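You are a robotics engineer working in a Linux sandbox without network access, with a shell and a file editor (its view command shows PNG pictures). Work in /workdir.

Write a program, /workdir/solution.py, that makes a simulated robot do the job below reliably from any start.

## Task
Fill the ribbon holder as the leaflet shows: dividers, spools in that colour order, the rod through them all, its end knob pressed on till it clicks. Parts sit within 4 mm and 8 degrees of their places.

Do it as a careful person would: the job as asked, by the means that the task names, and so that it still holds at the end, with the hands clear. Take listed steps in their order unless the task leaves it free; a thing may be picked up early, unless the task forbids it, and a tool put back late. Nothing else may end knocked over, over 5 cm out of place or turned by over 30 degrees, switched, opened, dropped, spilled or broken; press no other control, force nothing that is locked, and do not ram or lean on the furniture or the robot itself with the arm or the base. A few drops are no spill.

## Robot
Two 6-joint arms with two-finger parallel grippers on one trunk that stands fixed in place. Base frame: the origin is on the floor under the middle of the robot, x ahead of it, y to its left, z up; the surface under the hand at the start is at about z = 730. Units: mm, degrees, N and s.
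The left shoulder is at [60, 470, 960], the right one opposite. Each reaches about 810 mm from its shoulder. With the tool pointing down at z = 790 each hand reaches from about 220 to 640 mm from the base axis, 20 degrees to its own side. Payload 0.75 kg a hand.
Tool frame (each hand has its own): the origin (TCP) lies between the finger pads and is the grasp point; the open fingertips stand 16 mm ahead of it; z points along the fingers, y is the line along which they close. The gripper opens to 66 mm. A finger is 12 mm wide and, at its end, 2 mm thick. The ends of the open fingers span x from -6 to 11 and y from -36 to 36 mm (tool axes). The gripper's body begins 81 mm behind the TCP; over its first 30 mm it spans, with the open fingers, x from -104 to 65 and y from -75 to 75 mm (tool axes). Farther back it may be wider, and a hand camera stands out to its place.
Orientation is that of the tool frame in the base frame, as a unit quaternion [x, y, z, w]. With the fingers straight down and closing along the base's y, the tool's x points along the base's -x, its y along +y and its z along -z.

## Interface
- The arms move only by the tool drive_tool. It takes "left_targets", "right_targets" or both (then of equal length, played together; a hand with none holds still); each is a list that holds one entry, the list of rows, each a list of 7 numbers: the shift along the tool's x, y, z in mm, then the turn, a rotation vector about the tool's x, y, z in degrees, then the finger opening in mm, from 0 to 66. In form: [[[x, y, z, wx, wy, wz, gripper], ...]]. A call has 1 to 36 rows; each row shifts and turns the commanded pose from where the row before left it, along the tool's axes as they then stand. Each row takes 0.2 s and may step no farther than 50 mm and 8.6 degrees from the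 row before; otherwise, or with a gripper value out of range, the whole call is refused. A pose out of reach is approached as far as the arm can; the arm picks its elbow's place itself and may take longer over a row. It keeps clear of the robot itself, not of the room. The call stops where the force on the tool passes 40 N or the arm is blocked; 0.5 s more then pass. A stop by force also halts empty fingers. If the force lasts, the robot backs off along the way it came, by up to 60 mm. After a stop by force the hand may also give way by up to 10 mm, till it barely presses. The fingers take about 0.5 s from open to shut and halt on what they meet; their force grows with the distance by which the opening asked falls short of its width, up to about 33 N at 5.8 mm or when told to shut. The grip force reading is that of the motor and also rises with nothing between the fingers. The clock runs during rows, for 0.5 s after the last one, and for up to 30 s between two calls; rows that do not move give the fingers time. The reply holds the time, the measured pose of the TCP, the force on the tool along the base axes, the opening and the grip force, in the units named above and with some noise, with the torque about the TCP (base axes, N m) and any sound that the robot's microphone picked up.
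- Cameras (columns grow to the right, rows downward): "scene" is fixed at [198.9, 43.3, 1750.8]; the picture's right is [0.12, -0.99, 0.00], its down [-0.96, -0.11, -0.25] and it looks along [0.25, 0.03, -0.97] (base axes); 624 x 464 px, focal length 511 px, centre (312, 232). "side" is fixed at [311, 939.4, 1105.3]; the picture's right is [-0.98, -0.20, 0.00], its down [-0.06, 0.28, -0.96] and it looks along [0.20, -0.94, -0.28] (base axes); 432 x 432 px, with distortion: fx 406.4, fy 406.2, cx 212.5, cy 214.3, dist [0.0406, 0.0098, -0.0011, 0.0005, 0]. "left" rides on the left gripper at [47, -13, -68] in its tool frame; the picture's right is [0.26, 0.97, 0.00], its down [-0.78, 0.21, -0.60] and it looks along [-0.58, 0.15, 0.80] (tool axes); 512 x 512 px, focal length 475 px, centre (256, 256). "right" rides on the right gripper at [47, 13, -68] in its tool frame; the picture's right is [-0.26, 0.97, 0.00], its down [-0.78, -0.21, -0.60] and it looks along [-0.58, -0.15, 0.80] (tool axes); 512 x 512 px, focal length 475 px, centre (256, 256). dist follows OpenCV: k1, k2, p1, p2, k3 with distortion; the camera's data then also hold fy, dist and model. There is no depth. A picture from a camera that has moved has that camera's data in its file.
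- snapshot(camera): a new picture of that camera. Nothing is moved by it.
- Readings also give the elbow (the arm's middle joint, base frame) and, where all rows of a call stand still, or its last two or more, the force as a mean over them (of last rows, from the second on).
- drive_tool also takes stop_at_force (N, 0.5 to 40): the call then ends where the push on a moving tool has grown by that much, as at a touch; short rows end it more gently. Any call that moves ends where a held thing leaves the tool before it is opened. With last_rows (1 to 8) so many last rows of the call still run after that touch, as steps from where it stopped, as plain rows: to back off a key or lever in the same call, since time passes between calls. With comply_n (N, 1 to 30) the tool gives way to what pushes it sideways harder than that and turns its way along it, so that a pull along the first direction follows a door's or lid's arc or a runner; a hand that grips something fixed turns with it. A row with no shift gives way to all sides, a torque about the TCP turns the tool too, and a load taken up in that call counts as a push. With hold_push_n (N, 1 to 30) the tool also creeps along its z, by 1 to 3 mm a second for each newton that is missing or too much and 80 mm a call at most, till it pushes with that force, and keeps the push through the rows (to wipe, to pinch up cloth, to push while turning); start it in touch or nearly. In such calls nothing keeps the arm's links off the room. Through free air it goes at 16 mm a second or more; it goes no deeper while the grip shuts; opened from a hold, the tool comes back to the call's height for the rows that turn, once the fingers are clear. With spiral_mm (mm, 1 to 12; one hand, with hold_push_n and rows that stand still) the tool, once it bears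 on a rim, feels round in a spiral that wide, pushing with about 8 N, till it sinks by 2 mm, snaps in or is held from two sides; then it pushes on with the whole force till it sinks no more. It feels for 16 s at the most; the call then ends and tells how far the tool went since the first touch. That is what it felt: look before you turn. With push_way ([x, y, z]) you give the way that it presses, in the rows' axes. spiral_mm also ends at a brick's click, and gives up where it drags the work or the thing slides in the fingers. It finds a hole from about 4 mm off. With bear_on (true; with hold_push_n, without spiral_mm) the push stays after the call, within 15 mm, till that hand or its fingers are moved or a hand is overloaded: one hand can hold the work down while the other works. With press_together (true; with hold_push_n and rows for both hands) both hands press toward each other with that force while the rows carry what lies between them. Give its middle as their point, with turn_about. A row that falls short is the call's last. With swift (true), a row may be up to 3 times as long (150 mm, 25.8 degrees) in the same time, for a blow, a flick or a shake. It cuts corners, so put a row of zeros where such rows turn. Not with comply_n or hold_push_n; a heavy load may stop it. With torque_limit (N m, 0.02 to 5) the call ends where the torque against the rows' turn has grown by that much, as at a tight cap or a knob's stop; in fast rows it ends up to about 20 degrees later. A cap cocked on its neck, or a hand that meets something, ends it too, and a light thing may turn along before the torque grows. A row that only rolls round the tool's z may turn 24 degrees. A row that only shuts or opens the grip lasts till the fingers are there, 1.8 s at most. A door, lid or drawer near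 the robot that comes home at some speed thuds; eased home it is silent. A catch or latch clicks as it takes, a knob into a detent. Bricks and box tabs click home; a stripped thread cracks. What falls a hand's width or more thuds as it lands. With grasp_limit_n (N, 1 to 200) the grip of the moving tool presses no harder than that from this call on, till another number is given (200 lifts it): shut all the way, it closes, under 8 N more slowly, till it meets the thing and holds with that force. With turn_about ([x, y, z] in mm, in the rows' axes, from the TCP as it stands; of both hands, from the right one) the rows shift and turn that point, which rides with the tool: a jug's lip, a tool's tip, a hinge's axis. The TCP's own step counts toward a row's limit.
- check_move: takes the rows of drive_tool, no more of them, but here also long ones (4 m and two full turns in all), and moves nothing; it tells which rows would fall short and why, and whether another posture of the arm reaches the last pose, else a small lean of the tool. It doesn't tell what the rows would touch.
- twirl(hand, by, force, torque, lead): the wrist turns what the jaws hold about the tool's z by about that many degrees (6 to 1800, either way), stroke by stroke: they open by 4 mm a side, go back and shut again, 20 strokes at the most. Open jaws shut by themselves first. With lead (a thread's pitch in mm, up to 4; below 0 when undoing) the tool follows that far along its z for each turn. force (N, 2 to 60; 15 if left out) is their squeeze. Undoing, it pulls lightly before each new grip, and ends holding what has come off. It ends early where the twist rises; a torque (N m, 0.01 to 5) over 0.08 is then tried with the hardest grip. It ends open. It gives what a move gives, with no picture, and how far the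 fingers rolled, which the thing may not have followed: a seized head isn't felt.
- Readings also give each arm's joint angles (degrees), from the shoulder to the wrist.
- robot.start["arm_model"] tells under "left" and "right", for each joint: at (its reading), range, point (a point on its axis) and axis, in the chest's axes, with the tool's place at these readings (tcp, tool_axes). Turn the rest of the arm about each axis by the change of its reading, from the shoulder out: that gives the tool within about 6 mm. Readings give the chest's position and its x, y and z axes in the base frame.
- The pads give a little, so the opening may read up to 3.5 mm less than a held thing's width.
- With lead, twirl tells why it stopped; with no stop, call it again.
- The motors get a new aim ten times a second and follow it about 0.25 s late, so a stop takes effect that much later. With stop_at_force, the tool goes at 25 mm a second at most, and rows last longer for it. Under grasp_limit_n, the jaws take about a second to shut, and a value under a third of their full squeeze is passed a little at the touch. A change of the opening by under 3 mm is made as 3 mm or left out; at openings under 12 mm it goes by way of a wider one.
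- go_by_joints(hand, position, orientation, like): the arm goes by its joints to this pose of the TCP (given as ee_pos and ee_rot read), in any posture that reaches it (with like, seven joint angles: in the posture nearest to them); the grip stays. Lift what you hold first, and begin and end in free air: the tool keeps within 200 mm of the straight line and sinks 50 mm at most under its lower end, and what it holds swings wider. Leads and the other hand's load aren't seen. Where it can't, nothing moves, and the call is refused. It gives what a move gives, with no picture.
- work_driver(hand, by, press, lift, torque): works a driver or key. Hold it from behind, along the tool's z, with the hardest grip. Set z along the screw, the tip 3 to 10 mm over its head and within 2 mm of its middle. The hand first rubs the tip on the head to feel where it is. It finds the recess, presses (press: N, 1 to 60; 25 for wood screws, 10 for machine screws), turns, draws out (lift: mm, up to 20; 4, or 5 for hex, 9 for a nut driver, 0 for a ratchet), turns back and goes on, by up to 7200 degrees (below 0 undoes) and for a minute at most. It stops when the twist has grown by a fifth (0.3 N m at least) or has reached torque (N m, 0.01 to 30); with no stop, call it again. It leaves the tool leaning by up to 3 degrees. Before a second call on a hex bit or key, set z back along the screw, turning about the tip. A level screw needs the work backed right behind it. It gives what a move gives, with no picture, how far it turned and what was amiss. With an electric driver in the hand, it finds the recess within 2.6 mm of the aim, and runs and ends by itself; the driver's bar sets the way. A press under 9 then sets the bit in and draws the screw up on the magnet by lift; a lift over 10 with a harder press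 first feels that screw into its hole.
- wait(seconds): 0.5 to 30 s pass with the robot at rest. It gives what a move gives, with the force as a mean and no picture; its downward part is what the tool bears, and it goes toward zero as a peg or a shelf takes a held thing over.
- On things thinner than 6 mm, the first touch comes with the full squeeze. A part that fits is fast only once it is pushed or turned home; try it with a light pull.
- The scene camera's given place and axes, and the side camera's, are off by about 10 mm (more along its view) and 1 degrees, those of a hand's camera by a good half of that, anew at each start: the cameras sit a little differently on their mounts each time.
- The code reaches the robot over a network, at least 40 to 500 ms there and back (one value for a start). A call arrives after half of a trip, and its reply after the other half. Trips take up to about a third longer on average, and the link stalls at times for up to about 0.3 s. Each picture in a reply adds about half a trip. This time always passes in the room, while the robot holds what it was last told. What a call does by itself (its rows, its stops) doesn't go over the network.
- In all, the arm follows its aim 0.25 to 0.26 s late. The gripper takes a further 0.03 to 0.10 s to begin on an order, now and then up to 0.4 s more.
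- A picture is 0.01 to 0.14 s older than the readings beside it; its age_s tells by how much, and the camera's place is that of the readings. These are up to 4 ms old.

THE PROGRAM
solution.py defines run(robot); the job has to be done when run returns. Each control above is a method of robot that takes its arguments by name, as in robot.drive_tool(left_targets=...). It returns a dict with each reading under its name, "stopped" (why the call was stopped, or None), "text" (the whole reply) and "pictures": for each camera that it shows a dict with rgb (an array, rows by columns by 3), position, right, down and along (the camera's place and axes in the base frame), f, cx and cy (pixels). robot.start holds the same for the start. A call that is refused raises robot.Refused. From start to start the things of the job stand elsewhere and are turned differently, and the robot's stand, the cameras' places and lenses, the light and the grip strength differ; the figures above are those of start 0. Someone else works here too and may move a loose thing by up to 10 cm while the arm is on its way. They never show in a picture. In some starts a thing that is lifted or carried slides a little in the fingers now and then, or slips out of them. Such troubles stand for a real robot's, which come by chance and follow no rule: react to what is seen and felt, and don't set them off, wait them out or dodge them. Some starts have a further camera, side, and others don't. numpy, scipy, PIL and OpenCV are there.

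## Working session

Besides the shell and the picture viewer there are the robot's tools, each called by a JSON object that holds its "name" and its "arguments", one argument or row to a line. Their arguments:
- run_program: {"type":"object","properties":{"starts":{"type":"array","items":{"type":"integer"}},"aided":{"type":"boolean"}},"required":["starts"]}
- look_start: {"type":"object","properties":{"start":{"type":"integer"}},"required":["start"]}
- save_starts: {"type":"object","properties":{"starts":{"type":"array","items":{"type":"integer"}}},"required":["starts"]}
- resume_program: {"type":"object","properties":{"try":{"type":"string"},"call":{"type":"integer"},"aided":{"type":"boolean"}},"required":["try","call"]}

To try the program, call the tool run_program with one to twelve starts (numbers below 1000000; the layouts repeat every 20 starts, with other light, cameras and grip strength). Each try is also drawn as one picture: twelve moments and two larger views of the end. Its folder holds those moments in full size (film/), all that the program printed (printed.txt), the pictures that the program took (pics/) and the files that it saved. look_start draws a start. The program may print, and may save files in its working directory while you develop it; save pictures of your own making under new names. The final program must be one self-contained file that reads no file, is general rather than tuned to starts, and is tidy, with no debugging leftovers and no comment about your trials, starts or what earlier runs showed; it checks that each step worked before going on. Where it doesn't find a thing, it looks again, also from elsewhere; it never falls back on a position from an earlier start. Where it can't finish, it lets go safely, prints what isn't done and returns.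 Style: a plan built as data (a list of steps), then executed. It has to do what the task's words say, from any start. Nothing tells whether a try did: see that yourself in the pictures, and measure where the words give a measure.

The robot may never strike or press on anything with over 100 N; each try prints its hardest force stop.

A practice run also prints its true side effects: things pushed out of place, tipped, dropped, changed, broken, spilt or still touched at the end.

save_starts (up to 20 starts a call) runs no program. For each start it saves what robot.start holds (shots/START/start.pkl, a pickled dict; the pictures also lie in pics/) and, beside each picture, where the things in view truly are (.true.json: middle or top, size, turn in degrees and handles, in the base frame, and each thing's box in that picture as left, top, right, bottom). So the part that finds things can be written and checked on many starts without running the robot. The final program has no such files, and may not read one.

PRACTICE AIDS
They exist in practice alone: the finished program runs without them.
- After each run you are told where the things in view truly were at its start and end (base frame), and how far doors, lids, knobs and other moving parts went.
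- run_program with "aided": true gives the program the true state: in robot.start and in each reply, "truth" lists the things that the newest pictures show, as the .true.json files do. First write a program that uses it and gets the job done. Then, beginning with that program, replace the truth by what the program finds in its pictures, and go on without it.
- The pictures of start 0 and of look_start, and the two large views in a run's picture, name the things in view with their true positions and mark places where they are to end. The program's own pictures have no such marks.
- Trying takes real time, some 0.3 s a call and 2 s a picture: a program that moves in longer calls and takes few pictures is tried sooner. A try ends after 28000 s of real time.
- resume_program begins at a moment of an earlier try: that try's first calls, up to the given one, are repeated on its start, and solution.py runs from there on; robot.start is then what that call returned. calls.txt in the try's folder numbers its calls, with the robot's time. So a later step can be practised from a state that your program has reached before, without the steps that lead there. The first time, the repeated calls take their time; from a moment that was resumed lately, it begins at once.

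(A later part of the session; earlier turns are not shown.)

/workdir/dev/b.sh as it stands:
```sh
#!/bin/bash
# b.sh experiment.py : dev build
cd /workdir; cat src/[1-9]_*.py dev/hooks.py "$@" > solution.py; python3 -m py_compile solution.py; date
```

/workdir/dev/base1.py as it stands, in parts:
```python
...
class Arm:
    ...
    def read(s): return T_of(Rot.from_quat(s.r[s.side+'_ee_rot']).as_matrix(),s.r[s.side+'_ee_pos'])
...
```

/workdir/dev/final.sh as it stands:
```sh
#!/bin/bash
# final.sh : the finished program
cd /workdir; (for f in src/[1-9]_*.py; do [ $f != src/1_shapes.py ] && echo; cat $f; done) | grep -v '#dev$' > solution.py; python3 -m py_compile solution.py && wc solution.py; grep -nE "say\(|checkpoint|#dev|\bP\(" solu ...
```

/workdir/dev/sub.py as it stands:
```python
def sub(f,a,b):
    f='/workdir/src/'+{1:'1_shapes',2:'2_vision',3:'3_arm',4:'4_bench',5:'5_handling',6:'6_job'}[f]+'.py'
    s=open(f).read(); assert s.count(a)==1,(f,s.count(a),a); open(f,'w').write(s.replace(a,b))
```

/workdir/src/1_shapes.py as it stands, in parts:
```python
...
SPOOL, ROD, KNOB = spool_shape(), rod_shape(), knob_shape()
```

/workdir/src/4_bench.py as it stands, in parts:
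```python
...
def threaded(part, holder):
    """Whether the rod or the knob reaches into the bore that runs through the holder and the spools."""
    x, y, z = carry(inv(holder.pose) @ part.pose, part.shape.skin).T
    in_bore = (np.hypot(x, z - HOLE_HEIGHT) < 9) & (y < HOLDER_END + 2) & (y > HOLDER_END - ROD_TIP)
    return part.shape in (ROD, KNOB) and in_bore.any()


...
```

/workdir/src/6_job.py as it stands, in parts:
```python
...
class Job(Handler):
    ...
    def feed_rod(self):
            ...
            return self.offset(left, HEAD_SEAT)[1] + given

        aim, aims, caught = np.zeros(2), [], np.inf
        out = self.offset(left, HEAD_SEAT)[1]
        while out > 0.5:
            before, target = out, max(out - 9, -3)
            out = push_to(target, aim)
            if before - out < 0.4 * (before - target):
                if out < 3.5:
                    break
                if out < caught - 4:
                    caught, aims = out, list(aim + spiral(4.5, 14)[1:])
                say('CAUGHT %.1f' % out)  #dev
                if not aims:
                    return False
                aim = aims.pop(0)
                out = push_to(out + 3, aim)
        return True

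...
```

```bash
cd /workdir && cat src/1_shapes.py | sed -n 1,283p
```

```text
"""Fill the ribbon holder: dividers, spools, rod and end knob.

Everything is placed in the bench frame, whose origin is the middle of the mat on
the work board (x away from the robot, y to the left, z up). Units: mm, degrees, N.
Poses are 4x4 matrices. Parts are found by fitting their edges to pictures.
"""
import functools
import itertools
from collections import deque, namedtuple

import cv2
import numpy as np
from numpy.linalg import inv, norm
from scipy.spatial.transform import Rotation


class Trouble(Exception):
    """A step did not work out."""


# ------------------------------------------------------------------ poses

def frame(rotation, position):
    pose = np.eye(4)
    pose[:3, :3] = Rotation.from_matrix(rotation).as_matrix()
    pose[:3, 3] = position
    return pose


def shift(x=0.0, y=0.0, z=0.0):
    pose = np.eye(4)
    pose[:3, 3] = x, y, z
    return pose


def turn(x=0.0, y=0.0, z=0.0):
    pose = np.eye(4)
    pose[:3, :3] = cv2.Rodrigues(np.radians([x, y, z], dtype=float))[0]
    return pose


def carry(pose, points):
    return np.asarray(points, float) @ pose[:3, :3].T + pose[:3, 3]


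def twist(to, start):
    """Shift and rotation vector, in outer axes, that lead from one pose to another."""
    spin = Rotation.from_matrix(to[:3, :3] @ start[:3, :3].T).as_rotvec(degrees=True)
    return np.r_[to[:3, 3] - start[:3, 3], spin]


def nudge(pose, step, pivot=None):
    """The pose after a twist about a pivot (by default its own origin)."""
    pivot = pose[:3, 3] if pivot is None else pivot
    return shift(*(pivot + step[:3])) @ turn(*step[3:]) @ shift(*-pivot) @ pose


def unit(vectors):
    return vectors / (norm(vectors, axis=-1, keepdims=True) + 1e-12)


# ------------------------------------------------------------------ shapes

class Shape:
    """Edges to look for in pictures, and convex solids that hide them."""

    SPACING = 1.0

    def __init__(self):
        self.strokes, self.solids, self.drums, self.corners, self.skin = [], [], [], [], []

    def line(self, a, b, drawn=True):
        a, b = np.array(a, float), np.array(b, float)
        count = max(1, round(norm(b - a) / self.SPACING) - 1)
        share = (np.arange(count)[:, None] + 1) / (count + 1)
        self.strokes.append((a + share * (b - a), np.tile(unit(b - a), (count, 1)), np.zeros((count, 3)), drawn))

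    def loop(self, corners):
        for a, b in zip(corners, np.roll(corners, 1, axis=0)):
            self.line(a, b)

    def ring(self, centre, radius, axis=1, flush=True):
        """A circle. One that lies flush in a face is of no use when that face is seen at a graze."""
        angle = np.arange(0, 2 * np.pi, self.SPACING / radius)[:, None]
        u, v = np.eye(3)[(axis + 1) % 3], np.eye(3)[(axis + 2) % 3]
        faces = np.tile(flush * np.eye(3)[axis], (len(angle), 1))
        self.strokes.append((centre + radius * (np.cos(angle) * u + np.sin(angle) * v),
                             np.cos(angle) * v - np.sin(angle) * u, faces, True))

    def prism(self, outline, axis, low, high, edged=True):
        near, far = (np.insert(np.array(outline, float), axis, end, 1) for end in (low, high))
        way = np.eye(3)[axis]
        normals = np.vstack([unit(np.cross(np.roll(near, -1, 0) - near, way)), way, way])
        anchors = np.vstack([near, near[:1], far[:1]])
        normals *= np.sign(((anchors - (near + far).mean(0) / 2) * normals).sum(1))[:, None]
        self.solids.append((normals, (normals * anchors).sum(1)))
        self.corners += [near, far]
        self.skin += list(np.linspace(near, far, int((high - low) / 4) + 2))
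        for i in range(len(near) if edged else 0):
            for a, b in ((near[i], near[i - 1]), (far[i], far[i - 1]), (near[i], far[i])):
                self.line(a, b, drawn=False)

    def box(self, x, y, z):
        self.prism([(x[0], y[0]), (x[1], y[0]), (x[1], y[1]), (x[0], y[1])], 2, *z)

    def drum(self, radius, low, high, axis=1, rims=()):
        angle = np.arange(20) * np.pi / 10
        self.prism(radius * np.c_[np.cos(angle), np.sin(angle)], axis, low, high, edged=False)
        way = np.eye(3)[axis]
        self.drums.append((way, radius, np.arange(low + 1, high - 0.5, self.SPACING)))
        for place, rim in rims:
            self.ring(way * place, rim, axis, flush=rim < 0.9 * radius)

    def finish(self):
        """Drop the edges that lie inside the shape or between flush faces."""
        points, ways, faces = (np.vstack([stroke[k] for stroke in self.strokes]) for k in range(3))
        drawn = np.concatenate([np.full(len(stroke[0]), stroke[3]) for stroke in self.strokes])
        u = unit(np.cross(ways, [0.31, 0.57, 0.76]))[:, None]
        angle = np.arange(36)[:, None] * np.pi / 18
        probes = points[:, None] + 0.1 * (np.cos(angle) * u + np.sin(angle) * np.cross(ways[:, None], u))
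        inside = np.zeros(probes.shape[:2], bool)
        for normals, offsets in self.solids:
            inside |= (probes @ normals.T <= offsets + 1e-6).all(-1)
        filled = inside.sum(1)
        keep = drawn | ((abs(filled - 18) > 1) & (filled < 35))
        self.points, self.ways, self.faces = points[keep], ways[keep], faces[keep]
        self.corners = np.vstack(self.corners or [self.points])
        self.skin = np.vstack([*self.skin, self.points[::3]])
        self.middle = (self.corners.min(0) + self.corners.max(0)) / 2
        self.radius = norm(self.corners - self.middle, axis=1).max()
        return self

    def edges(self, eye):
        """Points on the edges and their directions, with the outlines of round faces."""
        plain = abs((unit(eye - self.points) * self.faces).sum(1)) >= 0.22 * self.faces.sum(1)
        points, ways = [self.points[plain]], [self.ways[plain]]
        for way, radius, places in self.drums:
            out = eye - way * (eye @ way)
            ratio = min(radius / norm(out), 0.99)
            for side in (-1, 1):
                offset = ratio * unit(out) + side * np.sqrt(1 - ratio ** 2) * np.cross(way, unit(out))
                points.append(places[:, None] * way + radius * offset)
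                ways.append(np.tile(way, (len(places), 1)))
        return np.vstack(points), np.vstack(ways)

    def depths(self, points):
        """How deep points lie inside the shape; below 0 for those outside."""
        return np.max([(offsets - points @ normals.T).min(1) for normals, offsets in self.solids], axis=0)

    def meets(self, points, margins):
        """Whether any of these points comes within its margin of the shape."""
        near = norm(points - self.middle, axis=1) < self.radius + margins
        return near.any() and (self.depths(points[near]) > -margins[near]).any()

    def hides(self, eye, points):
        rays = points - eye
        hidden = np.zeros(len(points), bool)
        near = np.flatnonzero(norm(np.cross(unit(rays), self.middle - eye), axis=1) < self.radius)
        for normals, offsets in self.solids if len(near) else ():
            slope = rays[near] @ normals.T + 1e-12
            reach = (offsets - 0.08 - normals @ eye) / slope
            hidden[near] |= np.where(slope < 0, reach, 0).max(1) < np.where(slope > 0, reach, 1).min(1)
        return hidden


BOARD_X, BOARD_Y = (-215.2, 133.5), (-360, 360)
MAT_X, MAT_Y, MAT_TOP = 65.4, 105, 0.8
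HOLDER_END, HOLDER_WALL, HOLDER_FLOOR, HOLDER_SIDE, HOLDER_TOP = 76, 7.9, 8, 25.8, 53
HOLE_HEIGHT = 35.1
GROOVES = (42, 14, -14, -42)
BAYS = (56, 28, 0, -28, -56)
RACK_X, RACK_SLOTS = 40, (-190, -230, -270, -310)
RAILS_X, RAILS_Y = -110, (-330, -70)
STAND_X, STAND_Y, STAND_HEIGHT = -130, 200, 18.5
DIVIDER_HEIGHT = 41
SPOOL_RADIUS, SPOOL_HALF = 27, 9
ROD_SHAFT, ROD_TIP = 142, 164
KNOB_RADIUS, KNOB_HEIGHT = 10.8, 18  # the rod's head is as large
KNOB_LIP = 4.2  # how far from home the knob's catch begins
FINGER_END = 16


def board_shape():
    """The work board with its mat, divider rack, spool rails and rod stand."""
    shape = Shape()
    (x0, x1), (y0, y1) = BOARD_X, BOARD_Y
    shape.loop([(x0, y0, 0), (x1, y0, 0), (x1, y1, 0), (x0, y1, 0)])
    shape.loop([(x * MAT_X, y * MAT_Y, MAT_TOP) for x, y in ((-1, -1), (1, -1), (1, 1), (-1, 1))])
    ends = [RACK_SLOTS[0] + 15] + [y + gap for y in RACK_SLOTS for gap in (2.8, -2.8)] + [RACK_SLOTS[-1] - 15]
    for side in (-1, 1):
        for high, low in zip(ends[::2], ends[1::2]):
            shape.box((RACK_X + side * 14, RACK_X + side * 26), (low, high), (0, 13.8))
        shape.box((RAILS_X + side * 19.2, RAILS_X + side * 28.8), RAILS_Y, (0, 6.3))
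        for y in (STAND_Y - 50, STAND_Y + 50):
            shape.box((STAND_X + side * 5.2, STAND_X + side * 15), (y - 4, y + 4), (0, 20))
        shape.box((STAND_X - 5.2, STAND_X + 5.2), (STAND_Y + side * 46, STAND_Y + side * 54), (0, 13.7))
    return shape.finish()


def holder_shape():
    """Origin under its middle; the rod runs along y and enters at the +y end."""
    shape = Shape()
    inner = HOLDER_END - HOLDER_WALL
    ends = [inner] + [y + gap for y in GROOVES for gap in (2.6, -2.6)] + [-inner]
    for side, hole in ((1, 5.4), (-1, 3.6)):
        faces = sorted([side * inner, side * HOLDER_END])
        shape.prism([(-36, 0), (36, 0), (36, 47.9), (0, HOLDER_TOP), (-36, 47.9)], 1, *faces)
        for y in faces:
            shape.ring((0, y, HOLE_HEIGHT), hole)
        shape.box((side * 31.9, side * 36), (-inner, inner), (0, HOLDER_SIDE))
        for high, low in zip(ends[::2], ends[1::2]):
            shape.box((side * 28, side * 31.9), (low, high), (HOLDER_FLOOR, HOLDER_SIDE))
    shape.box((-31.9, 31.9), (-inner, inner), (0, HOLDER_FLOOR))
    return shape.finish()


def divider_shape():
    """Origin in the middle of its lower edge; its faces look along y."""
    shape = Shape()
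    top = DIVIDER_HEIGHT - 0.3
    shape.prism([(-30.9, 0), (30.9, 0), (30.9, 29.7), (20, top), (-20, top), (-30.9, 29.7)], 1, -1.95, 1.95)
    for y in (-1.95, 1.95):
        shape.ring((0, y, 26.8), 6.2)
    return shape.finish()


def spool_shape():
    """Origin in its middle; its axis is y."""
    shape = Shape()
    shape.drum(26, -7.9, 7.9)
    for side in (-1, 1):
        face = side * SPOOL_HALF
        rims = [(face, rim) for rim in (SPOOL_RADIUS, 23, 15.1, 7.9)] + [(side * 7.9, SPOOL_RADIUS)]
        shape.drum(SPOOL_RADIUS, *sorted([side * 7.9, face]), rims=rims)
    return shape.finish()


def rod_shape():
    """Origin under its head; the tip points along -y."""
    shape = Shape()
    shape.drum(11, 1.5, 16, rims=[(0.4, 10.6), (16.5, 10.7)])
    shape.drum(4.5, -ROD_SHAFT + 1, 1.5)
    shape.drum(2.9, -ROD_TIP + 2, -ROD_SHAFT - 1, rims=[(-ROD_TIP + 1, 2.2)])
    return shape.finish()


def knob_shape():
    """Origin at the mouth of its hole; the dome looks along z."""
    shape = Shape()
    shape.drum(KNOB_RADIUS, 0, 16.7, axis=2, rims=[(-0.1, 3.4), (0.2, 10.7), (16.7, 10.72)])
    return shape.finish()


def finger_corner(opening, side, back, near, outer):
    """A corner of a finger's cross-section, so far back from its end (tool frame)."""
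    x = 5.05 + 0.19 * back if near else -5.05 - 0.358 * back
    y = opening / 2 + 0.1 * back + outer * (1.85 + 0.347 * back)
    return np.array([x, side * y, FINGER_END - back])


def fingers_shape(opening):
    """The edges of both fingers that stand out against the background."""
    shape = Shape()
    for side in (-1, 1):
        shape.line(finger_corner(opening, side, 0, False, 0), finger_corner(opening, side, 0, True, 0))
        for near in (False, True):
            shape.line(*(finger_corner(opening, side, back, near, near) for back in (0, 50)))
    return shape.finish()


@functools.cache
def hand_points(opening):
    """Points that outline the fingers, their slide and what stands out on both sides of it (tool frame)."""
    fingers = itertools.product((-1, 1), range(0, 67, 6), (0, 1), (0, 1))
    slide = itertools.product(range(-33, 34, 11), range(-75, 76, 15), (-78, -110))
    camera = itertools.product((40, 52, 65), range(-28, 29, 14), (-64, -84))
    housing = itertools.product(range(-104, -40, 12), range(-24, 25, 12), (-88, -125))
    return np.array([*(finger_corner(opening, *corner) for corner in fingers), *slide, *camera, *housing], float)


BOARD, HOLDER, DIVIDER = board_shape(), holder_shape(), divider_shape()
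SPOOL, ROD, KNOB = spool_shape(), rod_shape(), knob_shape()
```

```bash
cd /workdir && cp -r src src_065 && python3 - <<'E'
exec(open('dev/sub.py').read())
sub(4, '''    """Whether the rod or the knob reaches into the bore that runs through the holder and the spools."""''', '''    """Whether a part is the rod and reaches into the bore that runs through the holder and the spools."""''')
sub(4, "    return part.shape in (ROD, KNOB) and in_bore.any()", "    return part.shape is ROD and in_bore.any()")
sub(6, """                if out < 3.5:
                    break
""", """                if out < 8:  # the tip is through the last hole, so it is the head that has come up against the holder
                    break
""")
E
dev/b.sh dev/full.py; awk 'length>120 && !/#dev$/{print FILENAME": "FNR": "length}' src/*.py
```

```text
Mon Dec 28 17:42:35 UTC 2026
```

```bash
cd /workdir && cat src/2_vision.py; cat dev/hooks.py
```

```text
# ------------------------------------------------------------------ pictures

class Picture:
    """A camera's picture, ready for edge searches."""

    BINS = 8

    def __init__(self, shot):
        self.rgb = np.ascontiguousarray(shot["rgb"])
        self.given = frame(np.array([shot["right"], shot["down"], shot["along"]], float).T, shot["position"])
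        self.focal = np.array([shot["f"], shot.get("fy", shot["f"])], float)
        self.centre = np.array([shot["cx"], shot["cy"]], float) - 0.5
        if shot.get("dist") is not None:
            lens = np.array([[self.focal[0], 0, self.centre[0]], [0, self.focal[1], self.centre[1]], [0, 0, 1]])
            self.rgb = cv2.undistort(self.rgb, lens, np.array(shot["dist"], float))
        self.size = np.array(self.rgb.shape[1::-1])
        gain = 185 / max(np.percentile(self.rgb.max(2), 85), 60)
        self.light = cv2.GaussianBlur((self.rgb * np.float32(gain)) ** 2, (0, 0), 0.8)
        self.covered = np.zeros(self.rgb.shape[:2], np.uint8)
        self.camera = self.given
        self.distances = None

    def project(self, points):
        local = carry(inv(self.camera), points)
        return local[..., :2] / np.maximum(local[..., 2:], 4) * self.focal + self.centre

    def on_level(self, pixels, height):
        """Where the rays through these pixels meet a level plane."""
        flat = (np.asarray(pixels, float) - self.centre) / self.focal
        rays = np.concatenate([flat, np.ones_like(flat[..., :1])], -1) @ self.camera[:3, :3].T
        return self.camera[:3, 3] + rays * (height - self.camera[2, 3]) / np.minimum(rays[..., 2:], -1e-6)

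    def cover(self, points):
        """Keep the outline of these points out of later searches."""
        hull = cv2.convexHull(self.project(points).round().astype(np.int32))
        cv2.polylines(cv2.fillConvexPoly(self.covered, hull, 1), [hull], True, 1, 9)

    def cover_fingers(self, mount, opening):
        self.camera = mount
        for side in (-1, 1):
            self.cover([finger_corner(opening, side, *k) for k in itertools.product((0, 62), (0, 1), (0, 1))])

    def shows(self, pixels):
        spot = np.clip(pixels, 0, self.size - 1).round().astype(int)
        inside = ((pixels > 3) & (pixels < self.size - 4)).all(-1)
        return inside & (self.covered[spot[..., 1], spot[..., 0]] == 0)

    def edge_distances(self):
        """For each direction, every pixel's distance from the nearest edge that runs that way."""
        if self.distances is None:
            smooth = cv2.GaussianBlur(np.sqrt(self.light), (0, 0), 0.8)
            dx, dy = cv2.Sobel(smooth, -1, 1, 0), cv2.Sobel(smooth, -1, 0, 1)
            best = (dx ** 2 + dy ** 2).argmax(2)[..., None]
            dx, dy = (np.take_along_axis(d, best, 2)[..., 0] for d in (dx, dy))
            edge = cv2.Canny(dx.astype(np.int16), dy.astype(np.int16), 20, 36, L2gradient=True) > 0
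            edge &= self.covered == 0
            way = np.arctan2(dy, dx) / np.pi * self.BINS
            self.distances = np.array([
                cv2.distanceTransform(
                    np.uint8(~(edge & (abs((way - k + self.BINS / 2) % self.BINS - self.BINS / 2) < 0.95))),
                    cv2.DIST_L2, 3)
                for k in range(self.BINS)]).clip(0, self.size.max())
        return self.distances

    def find_edges(self, pixels, normals, reach):
        """Offsets along the normals to the likeliest edges, and how clear these are."""
        steps = np.arange(-reach - 1.5, reach + 1.6, 0.5)
        profile = 0
        for along in (-2, -1, 0, 1, 2):
            spots = pixels[:, None] + steps[:, None] * normals[:, None] + along * normals[:, None, ::-1] * [1, -1]
            profile = profile + cv2.remap(self.light, np.float32(spots), None, cv2.INTER_LINEAR,
                                          borderMode=cv2.BORDER_REPLICATE) / 5
        slope = norm(profile[:, 4:] - profile[:, :-4], axis=2)
        contrast = norm(np.sqrt(profile[:, 5:-1]) - np.sqrt(profile[:, 1:-5]), axis=2)
        before, peak, after, steps = slope[:, :-2], slope[:, 1:-1], slope[:, 2:], steps[3:-3]
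        merit = ((peak >= before) & (peak > after)) * np.minimum(contrast, 35) * np.exp(-(steps / reach) ** 2)
        pick = np.arange(len(pixels)), merit.argmax(1)
        bend = np.minimum(before[pick] - 2 * peak[pick] + after[pick], -1e-6)
        offsets = steps[pick[1]] + 0.25 * np.clip((before[pick] - after[pick]) / bend, -1, 1)
        return offsets, np.clip((contrast[pick] - 5) / 14, 0, 1) * (merit[pick] > 0)


class Thing:
    """A shape at a pose, with the doubt about that pose.

    The doubt is given along and about the axes of the hinge, by default the bench's at the thing's origin.
    A thing that rides on another moves with it, and counts toward how well the other is seen.
    """

    def __init__(self, name, shape, pose, doubt=(0, 0, 0, 0, 0, 0), hinge=None, rides_on=None):
        self.name, self.shape, self.pose = name, shape, pose
        self.doubt, self.hinge, self.rides_on = np.array(doubt, float), hinge, rides_on
        self.seen = 0
        self.support = 0.0

    def copy(self, pose=None, doubt=None):
        return Thing(self.name, self.shape, self.pose if pose is None else pose,
                     self.doubt if doubt is None else doubt, self.hinge, self.rides_on)

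    def spread(self):
        """The twists that unit errors give, and the point that they turn about."""
        hinge = shift(*self.pose[:3, 3]) if self.hinge is None else self.hinge
        return (np.kron(np.eye(2), hinge[:3, :3]) * self.doubt)[:, self.doubt > 0], hinge[:3, 3]


class Fit:
    """Moves the camera and the things, each within its doubt, till their edges match a picture.

    The camera's doubt is a matrix that takes independent unit errors to a twist about the pivot.
    The things passed in are not changed: the fitted copies are in `things`. Screens only hide.
    """

    NOISE = 0.8
    STRIDE = 6
    random = np.random.default_rng(0)

    def __init__(self, picture, camera, things, spread=None, pivot=None, screens=()):
        self.picture, self.screens = picture, screens
        self.things = [thing.copy() for thing in things]
        self.starts = [camera] + [thing.pose for thing in things]
        own = np.zeros((6, 0)) if spread is None else spread, camera[:3, 3] if pivot is None else pivot
        self.spreads, self.pivots = zip(own, *(thing.spread() for thing in things))
        self.moves = np.array([[False] + [mover is None or mover.name in (thing.name, thing.rides_on)
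                                          for thing in things] for mover in [None, *things]])
        ends = np.cumsum([0] + [spread.shape[1] for spread in self.spreads])
        self.blocks = [slice(a, b) for a, b in zip(ends, ends[1:])]
        self.errors = np.zeros(ends[-1])
        self.covariance = np.eye(ends[-1])
        self.matches = self.support = 0.0
        self.place()
        self.sample()
        if len(self.points) >= 8:
            self.solve()

    def solve(self):
        loose = [k for k in range(1, len(self.blocks)) if self.sway(k, self.moves[k, self.owners]) > 4]
        firm = ~self.moves[loose].any(0)[self.owners]
        self.search(0, firm if firm.sum() > 120 else np.ones_like(firm))
        for k in loose:
            self.search(k, self.moves[k, self.owners])
        for reach in (6, 4, 3, 2):
            self.refine(reach)

    def place(self):
        steps = [nudge(np.eye(4), spread @ self.errors[block], pivot)
                 for spread, block, pivot in zip(self.spreads, self.blocks, self.pivots)]
        self.camera = self.picture.camera = steps[0] @ self.starts[0]
        for k, thing in enumerate(self.things, 1):
            thing.pose = self.starts[k]
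            for mover in np.flatnonzero(self.moves[:, k])[:0:-1]:
                thing.pose = steps[mover] @ thing.pose

    def sample(self):
        """Choose evenly spaced edge points that the camera can see."""
        picture, eye = self.picture, self.camera[:3, 3]
        found = []
        for k, thing in enumerate(self.things, 1):
            points, ways = thing.shape.edges(carry(inv(thing.pose), eye))
            points = carry(thing.pose, points)
            pixels = picture.project(points)
            along = picture.project(points + Shape.SPACING * ways @ thing.pose[:3, :3].T) - pixels
            keep = np.arange(len(points)) * 0.618034 % 1 < norm(along, axis=1) / self.STRIDE
            keep &= picture.shows(pixels) & ((points - eye) @ self.camera[:3, 2] > 15)
            found.append((points[keep], unit(along[keep])[:, ::-1] * [-1, 1], np.full(keep.sum(), k)))
        points, normals, owners = (np.concatenate(column) for column in zip(*found))
        clear = np.ones(len(points), bool)
        for thing in (*self.things, *self.screens):
            back = inv(thing.pose)
            clear[clear] = ~thing.shape.hides(carry(back, eye), carry(back, points[clear]))
        self.points, self.normals, self.owners = points[clear], normals[clear], owners[clear]

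    def slopes(self, k, chosen):
        """How far the chosen edges move across themselves for each unit error of block k."""
        points = self.points[chosen]
        local = carry(inv(self.camera), points)
        across = self.normals[chosen] * self.picture.focal / local[:, 2:]
        pull = np.c_[across, -(across * local[:, :2]).sum(1) / local[:, 2]] @ self.camera[:3, :3].T
        rows = np.c_[pull, np.radians(np.cross(points - self.pivots[k], pull))] @ self.spreads[k]
        return rows if k else -rows

    def sway(self, k, chosen):
        return np.sqrt((self.slopes(k, chosen) ** 2).sum(1).mean()) if chosen.sum() >= 8 else 0.0

    def search(self, k, chosen):
        """Coarse-to-fine random search over block k, scored by nearness to the picture's edges."""
        sway = self.sway(k, chosen)
        if sway < 2:
            return
        chosen = self.random.permutation(np.flatnonzero(chosen))[:220]
        _, gains, modes = np.linalg.svd(self.slopes(k, chosen) / np.sqrt(len(chosen)), full_matrices=False)
        modes, gains = modes[gains > 0.3], gains[gains > 0.3]
        distances = self.picture.edge_distances()
        normals = self.normals[chosen]
        bins = np.round(np.arctan2(normals[:, 1], normals[:, 0]) / np.pi * Picture.BINS).astype(int) % Picture.BINS
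        arms = self.points[chosen] - self.pivots[k]
        now = self.errors[self.blocks[k]]

        def score(trials, blur):
            steps = trials @ modes @ self.spreads[k].T * (1 if k else -1)
            spins = Rotation.from_rotvec(steps[:, 3:], degrees=True).as_matrix()
            pixels = self.picture.project(arms @ spins.transpose(0, 2, 1) + (steps[:, :3] + self.pivots[k])[:, None])
            spot = np.clip(pixels, 0, self.picture.size - 1).round().astype(int)
            match = 1 / (1 + (distances[bins, spot[..., 1], spot[..., 0]] / blur) ** 2)
            match = np.where(self.picture.shows(pixels), match, 0.3).mean(1)
            return match - 0.003 * ((now + trials @ modes) ** 2).sum(1)

        blur = max(2.0, sway / 4)
        trials = 1.3 * self.random.standard_normal((int(min(120 * sway, 3000)), len(gains)))
        trials[0] = 0
        while True:
            trials = trials[np.argsort(-score(trials, blur))]
            if blur < 1.6:
                break
            seeds = []
            while len(trials) and len(seeds) < (16 if blur > 3 else 6):
                seeds.append(trials[0])
                trials = trials[norm((trials - trials[0]) * gains, axis=1) > blur]
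            scatter = self.random.standard_normal((60, len(seeds), len(gains))) * np.minimum(0.6 * blur / gains, 0.7)
            scatter[0] = 0
            trials = (np.array(seeds) + scatter).reshape(-1, len(gains))
            blur *= 0.65
        self.errors[self.blocks[k]] = now + trials[0] @ modes
        self.place()
        self.sample()

    def refine(self, reach):
        """One round of robust least squares on the edges found within reach."""
        if len(self.points) < 8:
            return
        offsets, clarity = self.picture.find_edges(self.picture.project(self.points), self.normals, reach)
        rows = np.zeros((len(offsets), len(self.errors)))
        for k, block in enumerate(self.blocks):
            chosen = self.moves[k, self.owners]
            rows[chosen, block] = self.slopes(k, chosen)
        step = np.zeros(len(self.errors))
        for width in (0.6, 0.4, 0.25):
            weights = clarity / (1 + ((offsets - rows @ step) / (width * reach)) ** 2) / (self.NOISE * reach / 2) ** 2
            self.covariance = inv(rows.T @ (rows * weights[:, None]) + np.eye(len(step)))
            step = self.covariance @ (rows.T @ (weights * offsets) - self.errors)
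        leeway = np.clip(0.33 * self.picture.focal[0] / norm(self.points - self.camera[:3, 3], axis=1), 1, 1.7)
        matched = np.minimum(2 * clarity, 1) * (abs(offsets - rows @ step) < leeway)
        for k, thing in enumerate(self.things, 1):
            own = matched[self.moves[k, self.owners]]
            thing.seen, thing.support = len(own), own.sum() / max(len(own), 1)
        self.matches, self.support = matched.sum(), matched.mean()
        self.errors += step
        self.place()
        if reach > 2:
            self.sample()

    def camera_error(self):
        """The camera's unit errors as fitted, and a square root of what doubt about them is left."""
        block = self.blocks[0]
        return self.errors[block], np.linalg.cholesky(self.covariance[block, block])


# ---------------- dev hooks
import pickle, time, os
np.set_printoptions(suppress=True, linewidth=200, precision=1)
DEV = dict(n=0, calls=0, log=[], truth=None, t=0)
def say(*a):
    with open('dev.txt', 'a') as f: print('[c%d t%.0f]' % (DEV['calls'], DEV['t']), *a, file=f)
class Rec:
    def __init__(s, robot): s.r = robot; s.start = DEV['start'] = robot.start; s.Refused = robot.Refused
    def __getattr__(s, name):
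        if name.startswith('__') or name == 'r': raise AttributeError(name)
        f = getattr(s.r, name)
        def call(**kw):
            r = f(**kw); DEV['calls'] += 1; DEV['t'] = r.get('clock', DEV['t'])
            if name == 'snapshot': DEV['shot'] = r['pictures'][kw['camera']]
            if r.get('truth'): DEV['truth'] = r['truth']
            extra = [l for l in r['text'].split('\n') if not l.startswith(('left', 'right', 'chest', 'clock', 'stops so far'))]
            if name != 'snapshot' and (extra or r['stopped']): say('  TEXT', r['stopped'], extra)
            return r
        return call
    def __getstate__(s): return {}
def overlay(fits, label):
    p = fits[-1].picture; keep = p.camera
    im = (255 * (p.rgb[:, :, ::-1] / 255) ** .75).astype(np.uint8).copy()
    for fit in fits:
        p.camera = fit.camera
        if len(fit.points) >= 8:
            px = p.project(fit.points); off, w = p.find_edges(px, fit.normals, 3)
            for q, a, o in zip(px, w, off):
                cv2.circle(im, tuple((q * 16).astype(int)), 14, (255, 0, 0) if a < .2 else (0, 255, 0) if abs(o) < 1 else (0, 0, 255), -1, cv2.LINE_AA, 4)
    p.camera = keep
    if im.shape[0] == im.shape[1]: im = im[::-1, ::-1].copy()
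    cv2.putText(im, label, (3, 18), 0, .65, (0, 255, 255), 2)
    cv2.imwrite('v%03d.jpg' % DEV['calls'], im, [1, 88])
_fit_init = Fit.__init__
FITS = []
def _fit(self, *a, **k): _fit_init(self, *a, **k); FITS.append(self)
Fit.__init__ = _fit
_look = Bench.look
def look(self, arm, *a, **k):
    FITS.clear(); T0 = arm.tool; h0 = arm.hold; e0 = arm.errors.copy()
    try: return _look(self, arm, *a, **k)
    finally:
        if FITS:
            f = FITS[-1]; f = ([x for x in FITS if x.things[1:] and x.things[1].seen == self.holder.seen and x.things[1].support == self.holder.support] or [f])[-1]; held = [x for x in FITS[:-1] if len(x.things) == 1]; held = [x for x in held if x.things[0].pose is arm.hold] or held[:1]
            say('  look', arm.side[0], 'n%d sup%.2f' % (len(f.points), f.support), 'dtool', twist(arm.tool, T0),
                ' '.join('%s:%d/%.2f' % (t.name.replace('divider ', 'd').replace(' spool', ''), t.seen, t.support) for t in f.things if t.seen > 10),
                ('HELD %d/%.2f %s' % (held[0].things[0].seen, held[0].things[0].support, twist(arm.hold, h0))) if held and arm.held else '')
            overlay(held + [f], '%d %s' % (DEV['calls'], arm.side))
            if DEV.get('keep'): pickle.dump(dict(shot=DEV['shot'], side=arm.side, mount=arm.mount, gap=arm.gap, fits=[dict(camera=x.camera, things=[(t.name, t.pose, t.seen, t.support) for t in x.things]) for x in held + [f]]), open('k%03d.pkl' % DEV['calls'], 'wb'))
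Bench.look = look
def P(pose): return twist(pose, np.eye(4))
def things_of(b): return [b.holder] + b.parts
def checkpoint(bench, name):
    name += '2' * os.path.exists('cp_%s.pkl' % name); say('CHECKPOINT', name)
    th = things_of(bench)
    arms = [{k: (th.index(v) if k in ('held', 'released') and v is not None else v) for k, v in a.__dict__.items() if k not in ('robot', 'chain')} for a in bench.arms]
    plain = lambda d: {k: v for k, v in d.items() if isinstance(v, (np.ndarray, int, float, str, tuple, bool, type(None))) and not (isinstance(v, tuple) and v and isinstance(v[0], Arm))}
    pickle.dump(dict(start=DEV['start'], arms=arms, things=[plain(t.__dict__) for t in th], bench=plain(bench.__dict__), calls=DEV['calls']), open('cp_%s.pkl' % name, 'wb'))
def restore(robot, path):
    d = pickle.load(open(path, 'rb')); robot.start = DEV['start'] = d['start']; DEV['calls'] = d['calls']
    bench = Job(robot); th = things_of(bench)
    for a, x in zip(bench.arms, d['arms']):
        a.__dict__.update(x); a.held = None if x['held'] is None else th[x['held']]; a.released = None if x.get('released') is None else th[x['released']]
    for t, x in zip(th, d['things']): t.__dict__.update(x)
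    bench.__dict__.update(d['bench']); bench.holder.pose[2, 3] = MAT_TOP
    return bench

def resume(robot, paths):
    """Pick the checkpoint whose joints match the present readings."""
    now = robot.start
    for path in paths:
        d = pickle.load(open('/workdir/runs/' + path, 'rb'))
        if all(abs(np.array(a['reply'][a['side'] + '_ee_pos']) - now[a['side'] + '_ee_pos']).max() < 3 for a in d['arms']):
            job = restore(robot, '/workdir/runs/' + path); DEV['t'] = now['clock']; say('RESUMED', path)
            for arm in job.arms: arm.take(now)
            return job
    raise SystemExit('no checkpoint')

_drive = Arm.drive
def drive(self, commands, **o):
    r = _drive(self, commands, **o)
    with open('joints.txt', 'a') as f: print(DEV['calls'], int(self.side == 'left'), *np.r_[self.command, self.joints, self.force, self.reply[self.side + '_torque'], self.chain.forward(self.joints)[1].ravel()].round(4), file=f)
    return r
Arm.drive = drive

_follow = Arm.follow
def follow(self, path, free=True):
    q0 = self.joints
    try: return _follow(self, path, free)
    finally:
        if path is not None:
            ways = np.zeros(6)
            for a, b in zip(path, path[1:]): ways = np.clip(ways + (b - a) / 0.08, -1, 1)
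            with open('moves.txt', 'a') as f: print(DEV['calls'], int(self.side == 'left'), int(free), int(bool(self.held)), len(path), *np.r_[q0, path[-1], ways, self.command, self.joints, self.chain.forward(self.joints)[1].ravel()].round(4), file=f)
Arm.follow = follow


_identify = identify
def identify(part, picture, point, screens):
    camera = picture.camera
    pickle.dump(dict(shot=DEV['shot'], covered=np.packbits(picture.covered), camera=camera, point=point, name=part.name, last=part.last_pose,
                     screens=[(t.name, t.pose) for t in screens], truth=DEV['truth']), open('id%03d.pkl' % DEV['calls'], 'wb'))
    found = _identify(part, picture, point, screens)
    overlay([Fit(picture, camera, [found.copy(doubt=np.zeros(6))], screens=screens)], 'ID %d %.2f' % (DEV['calls'], found.support))
    return found
```

```bash
cd /workdir && dev/final.sh
```

```text
 1947 11332 94460 solution.py
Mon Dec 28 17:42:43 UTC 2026
```

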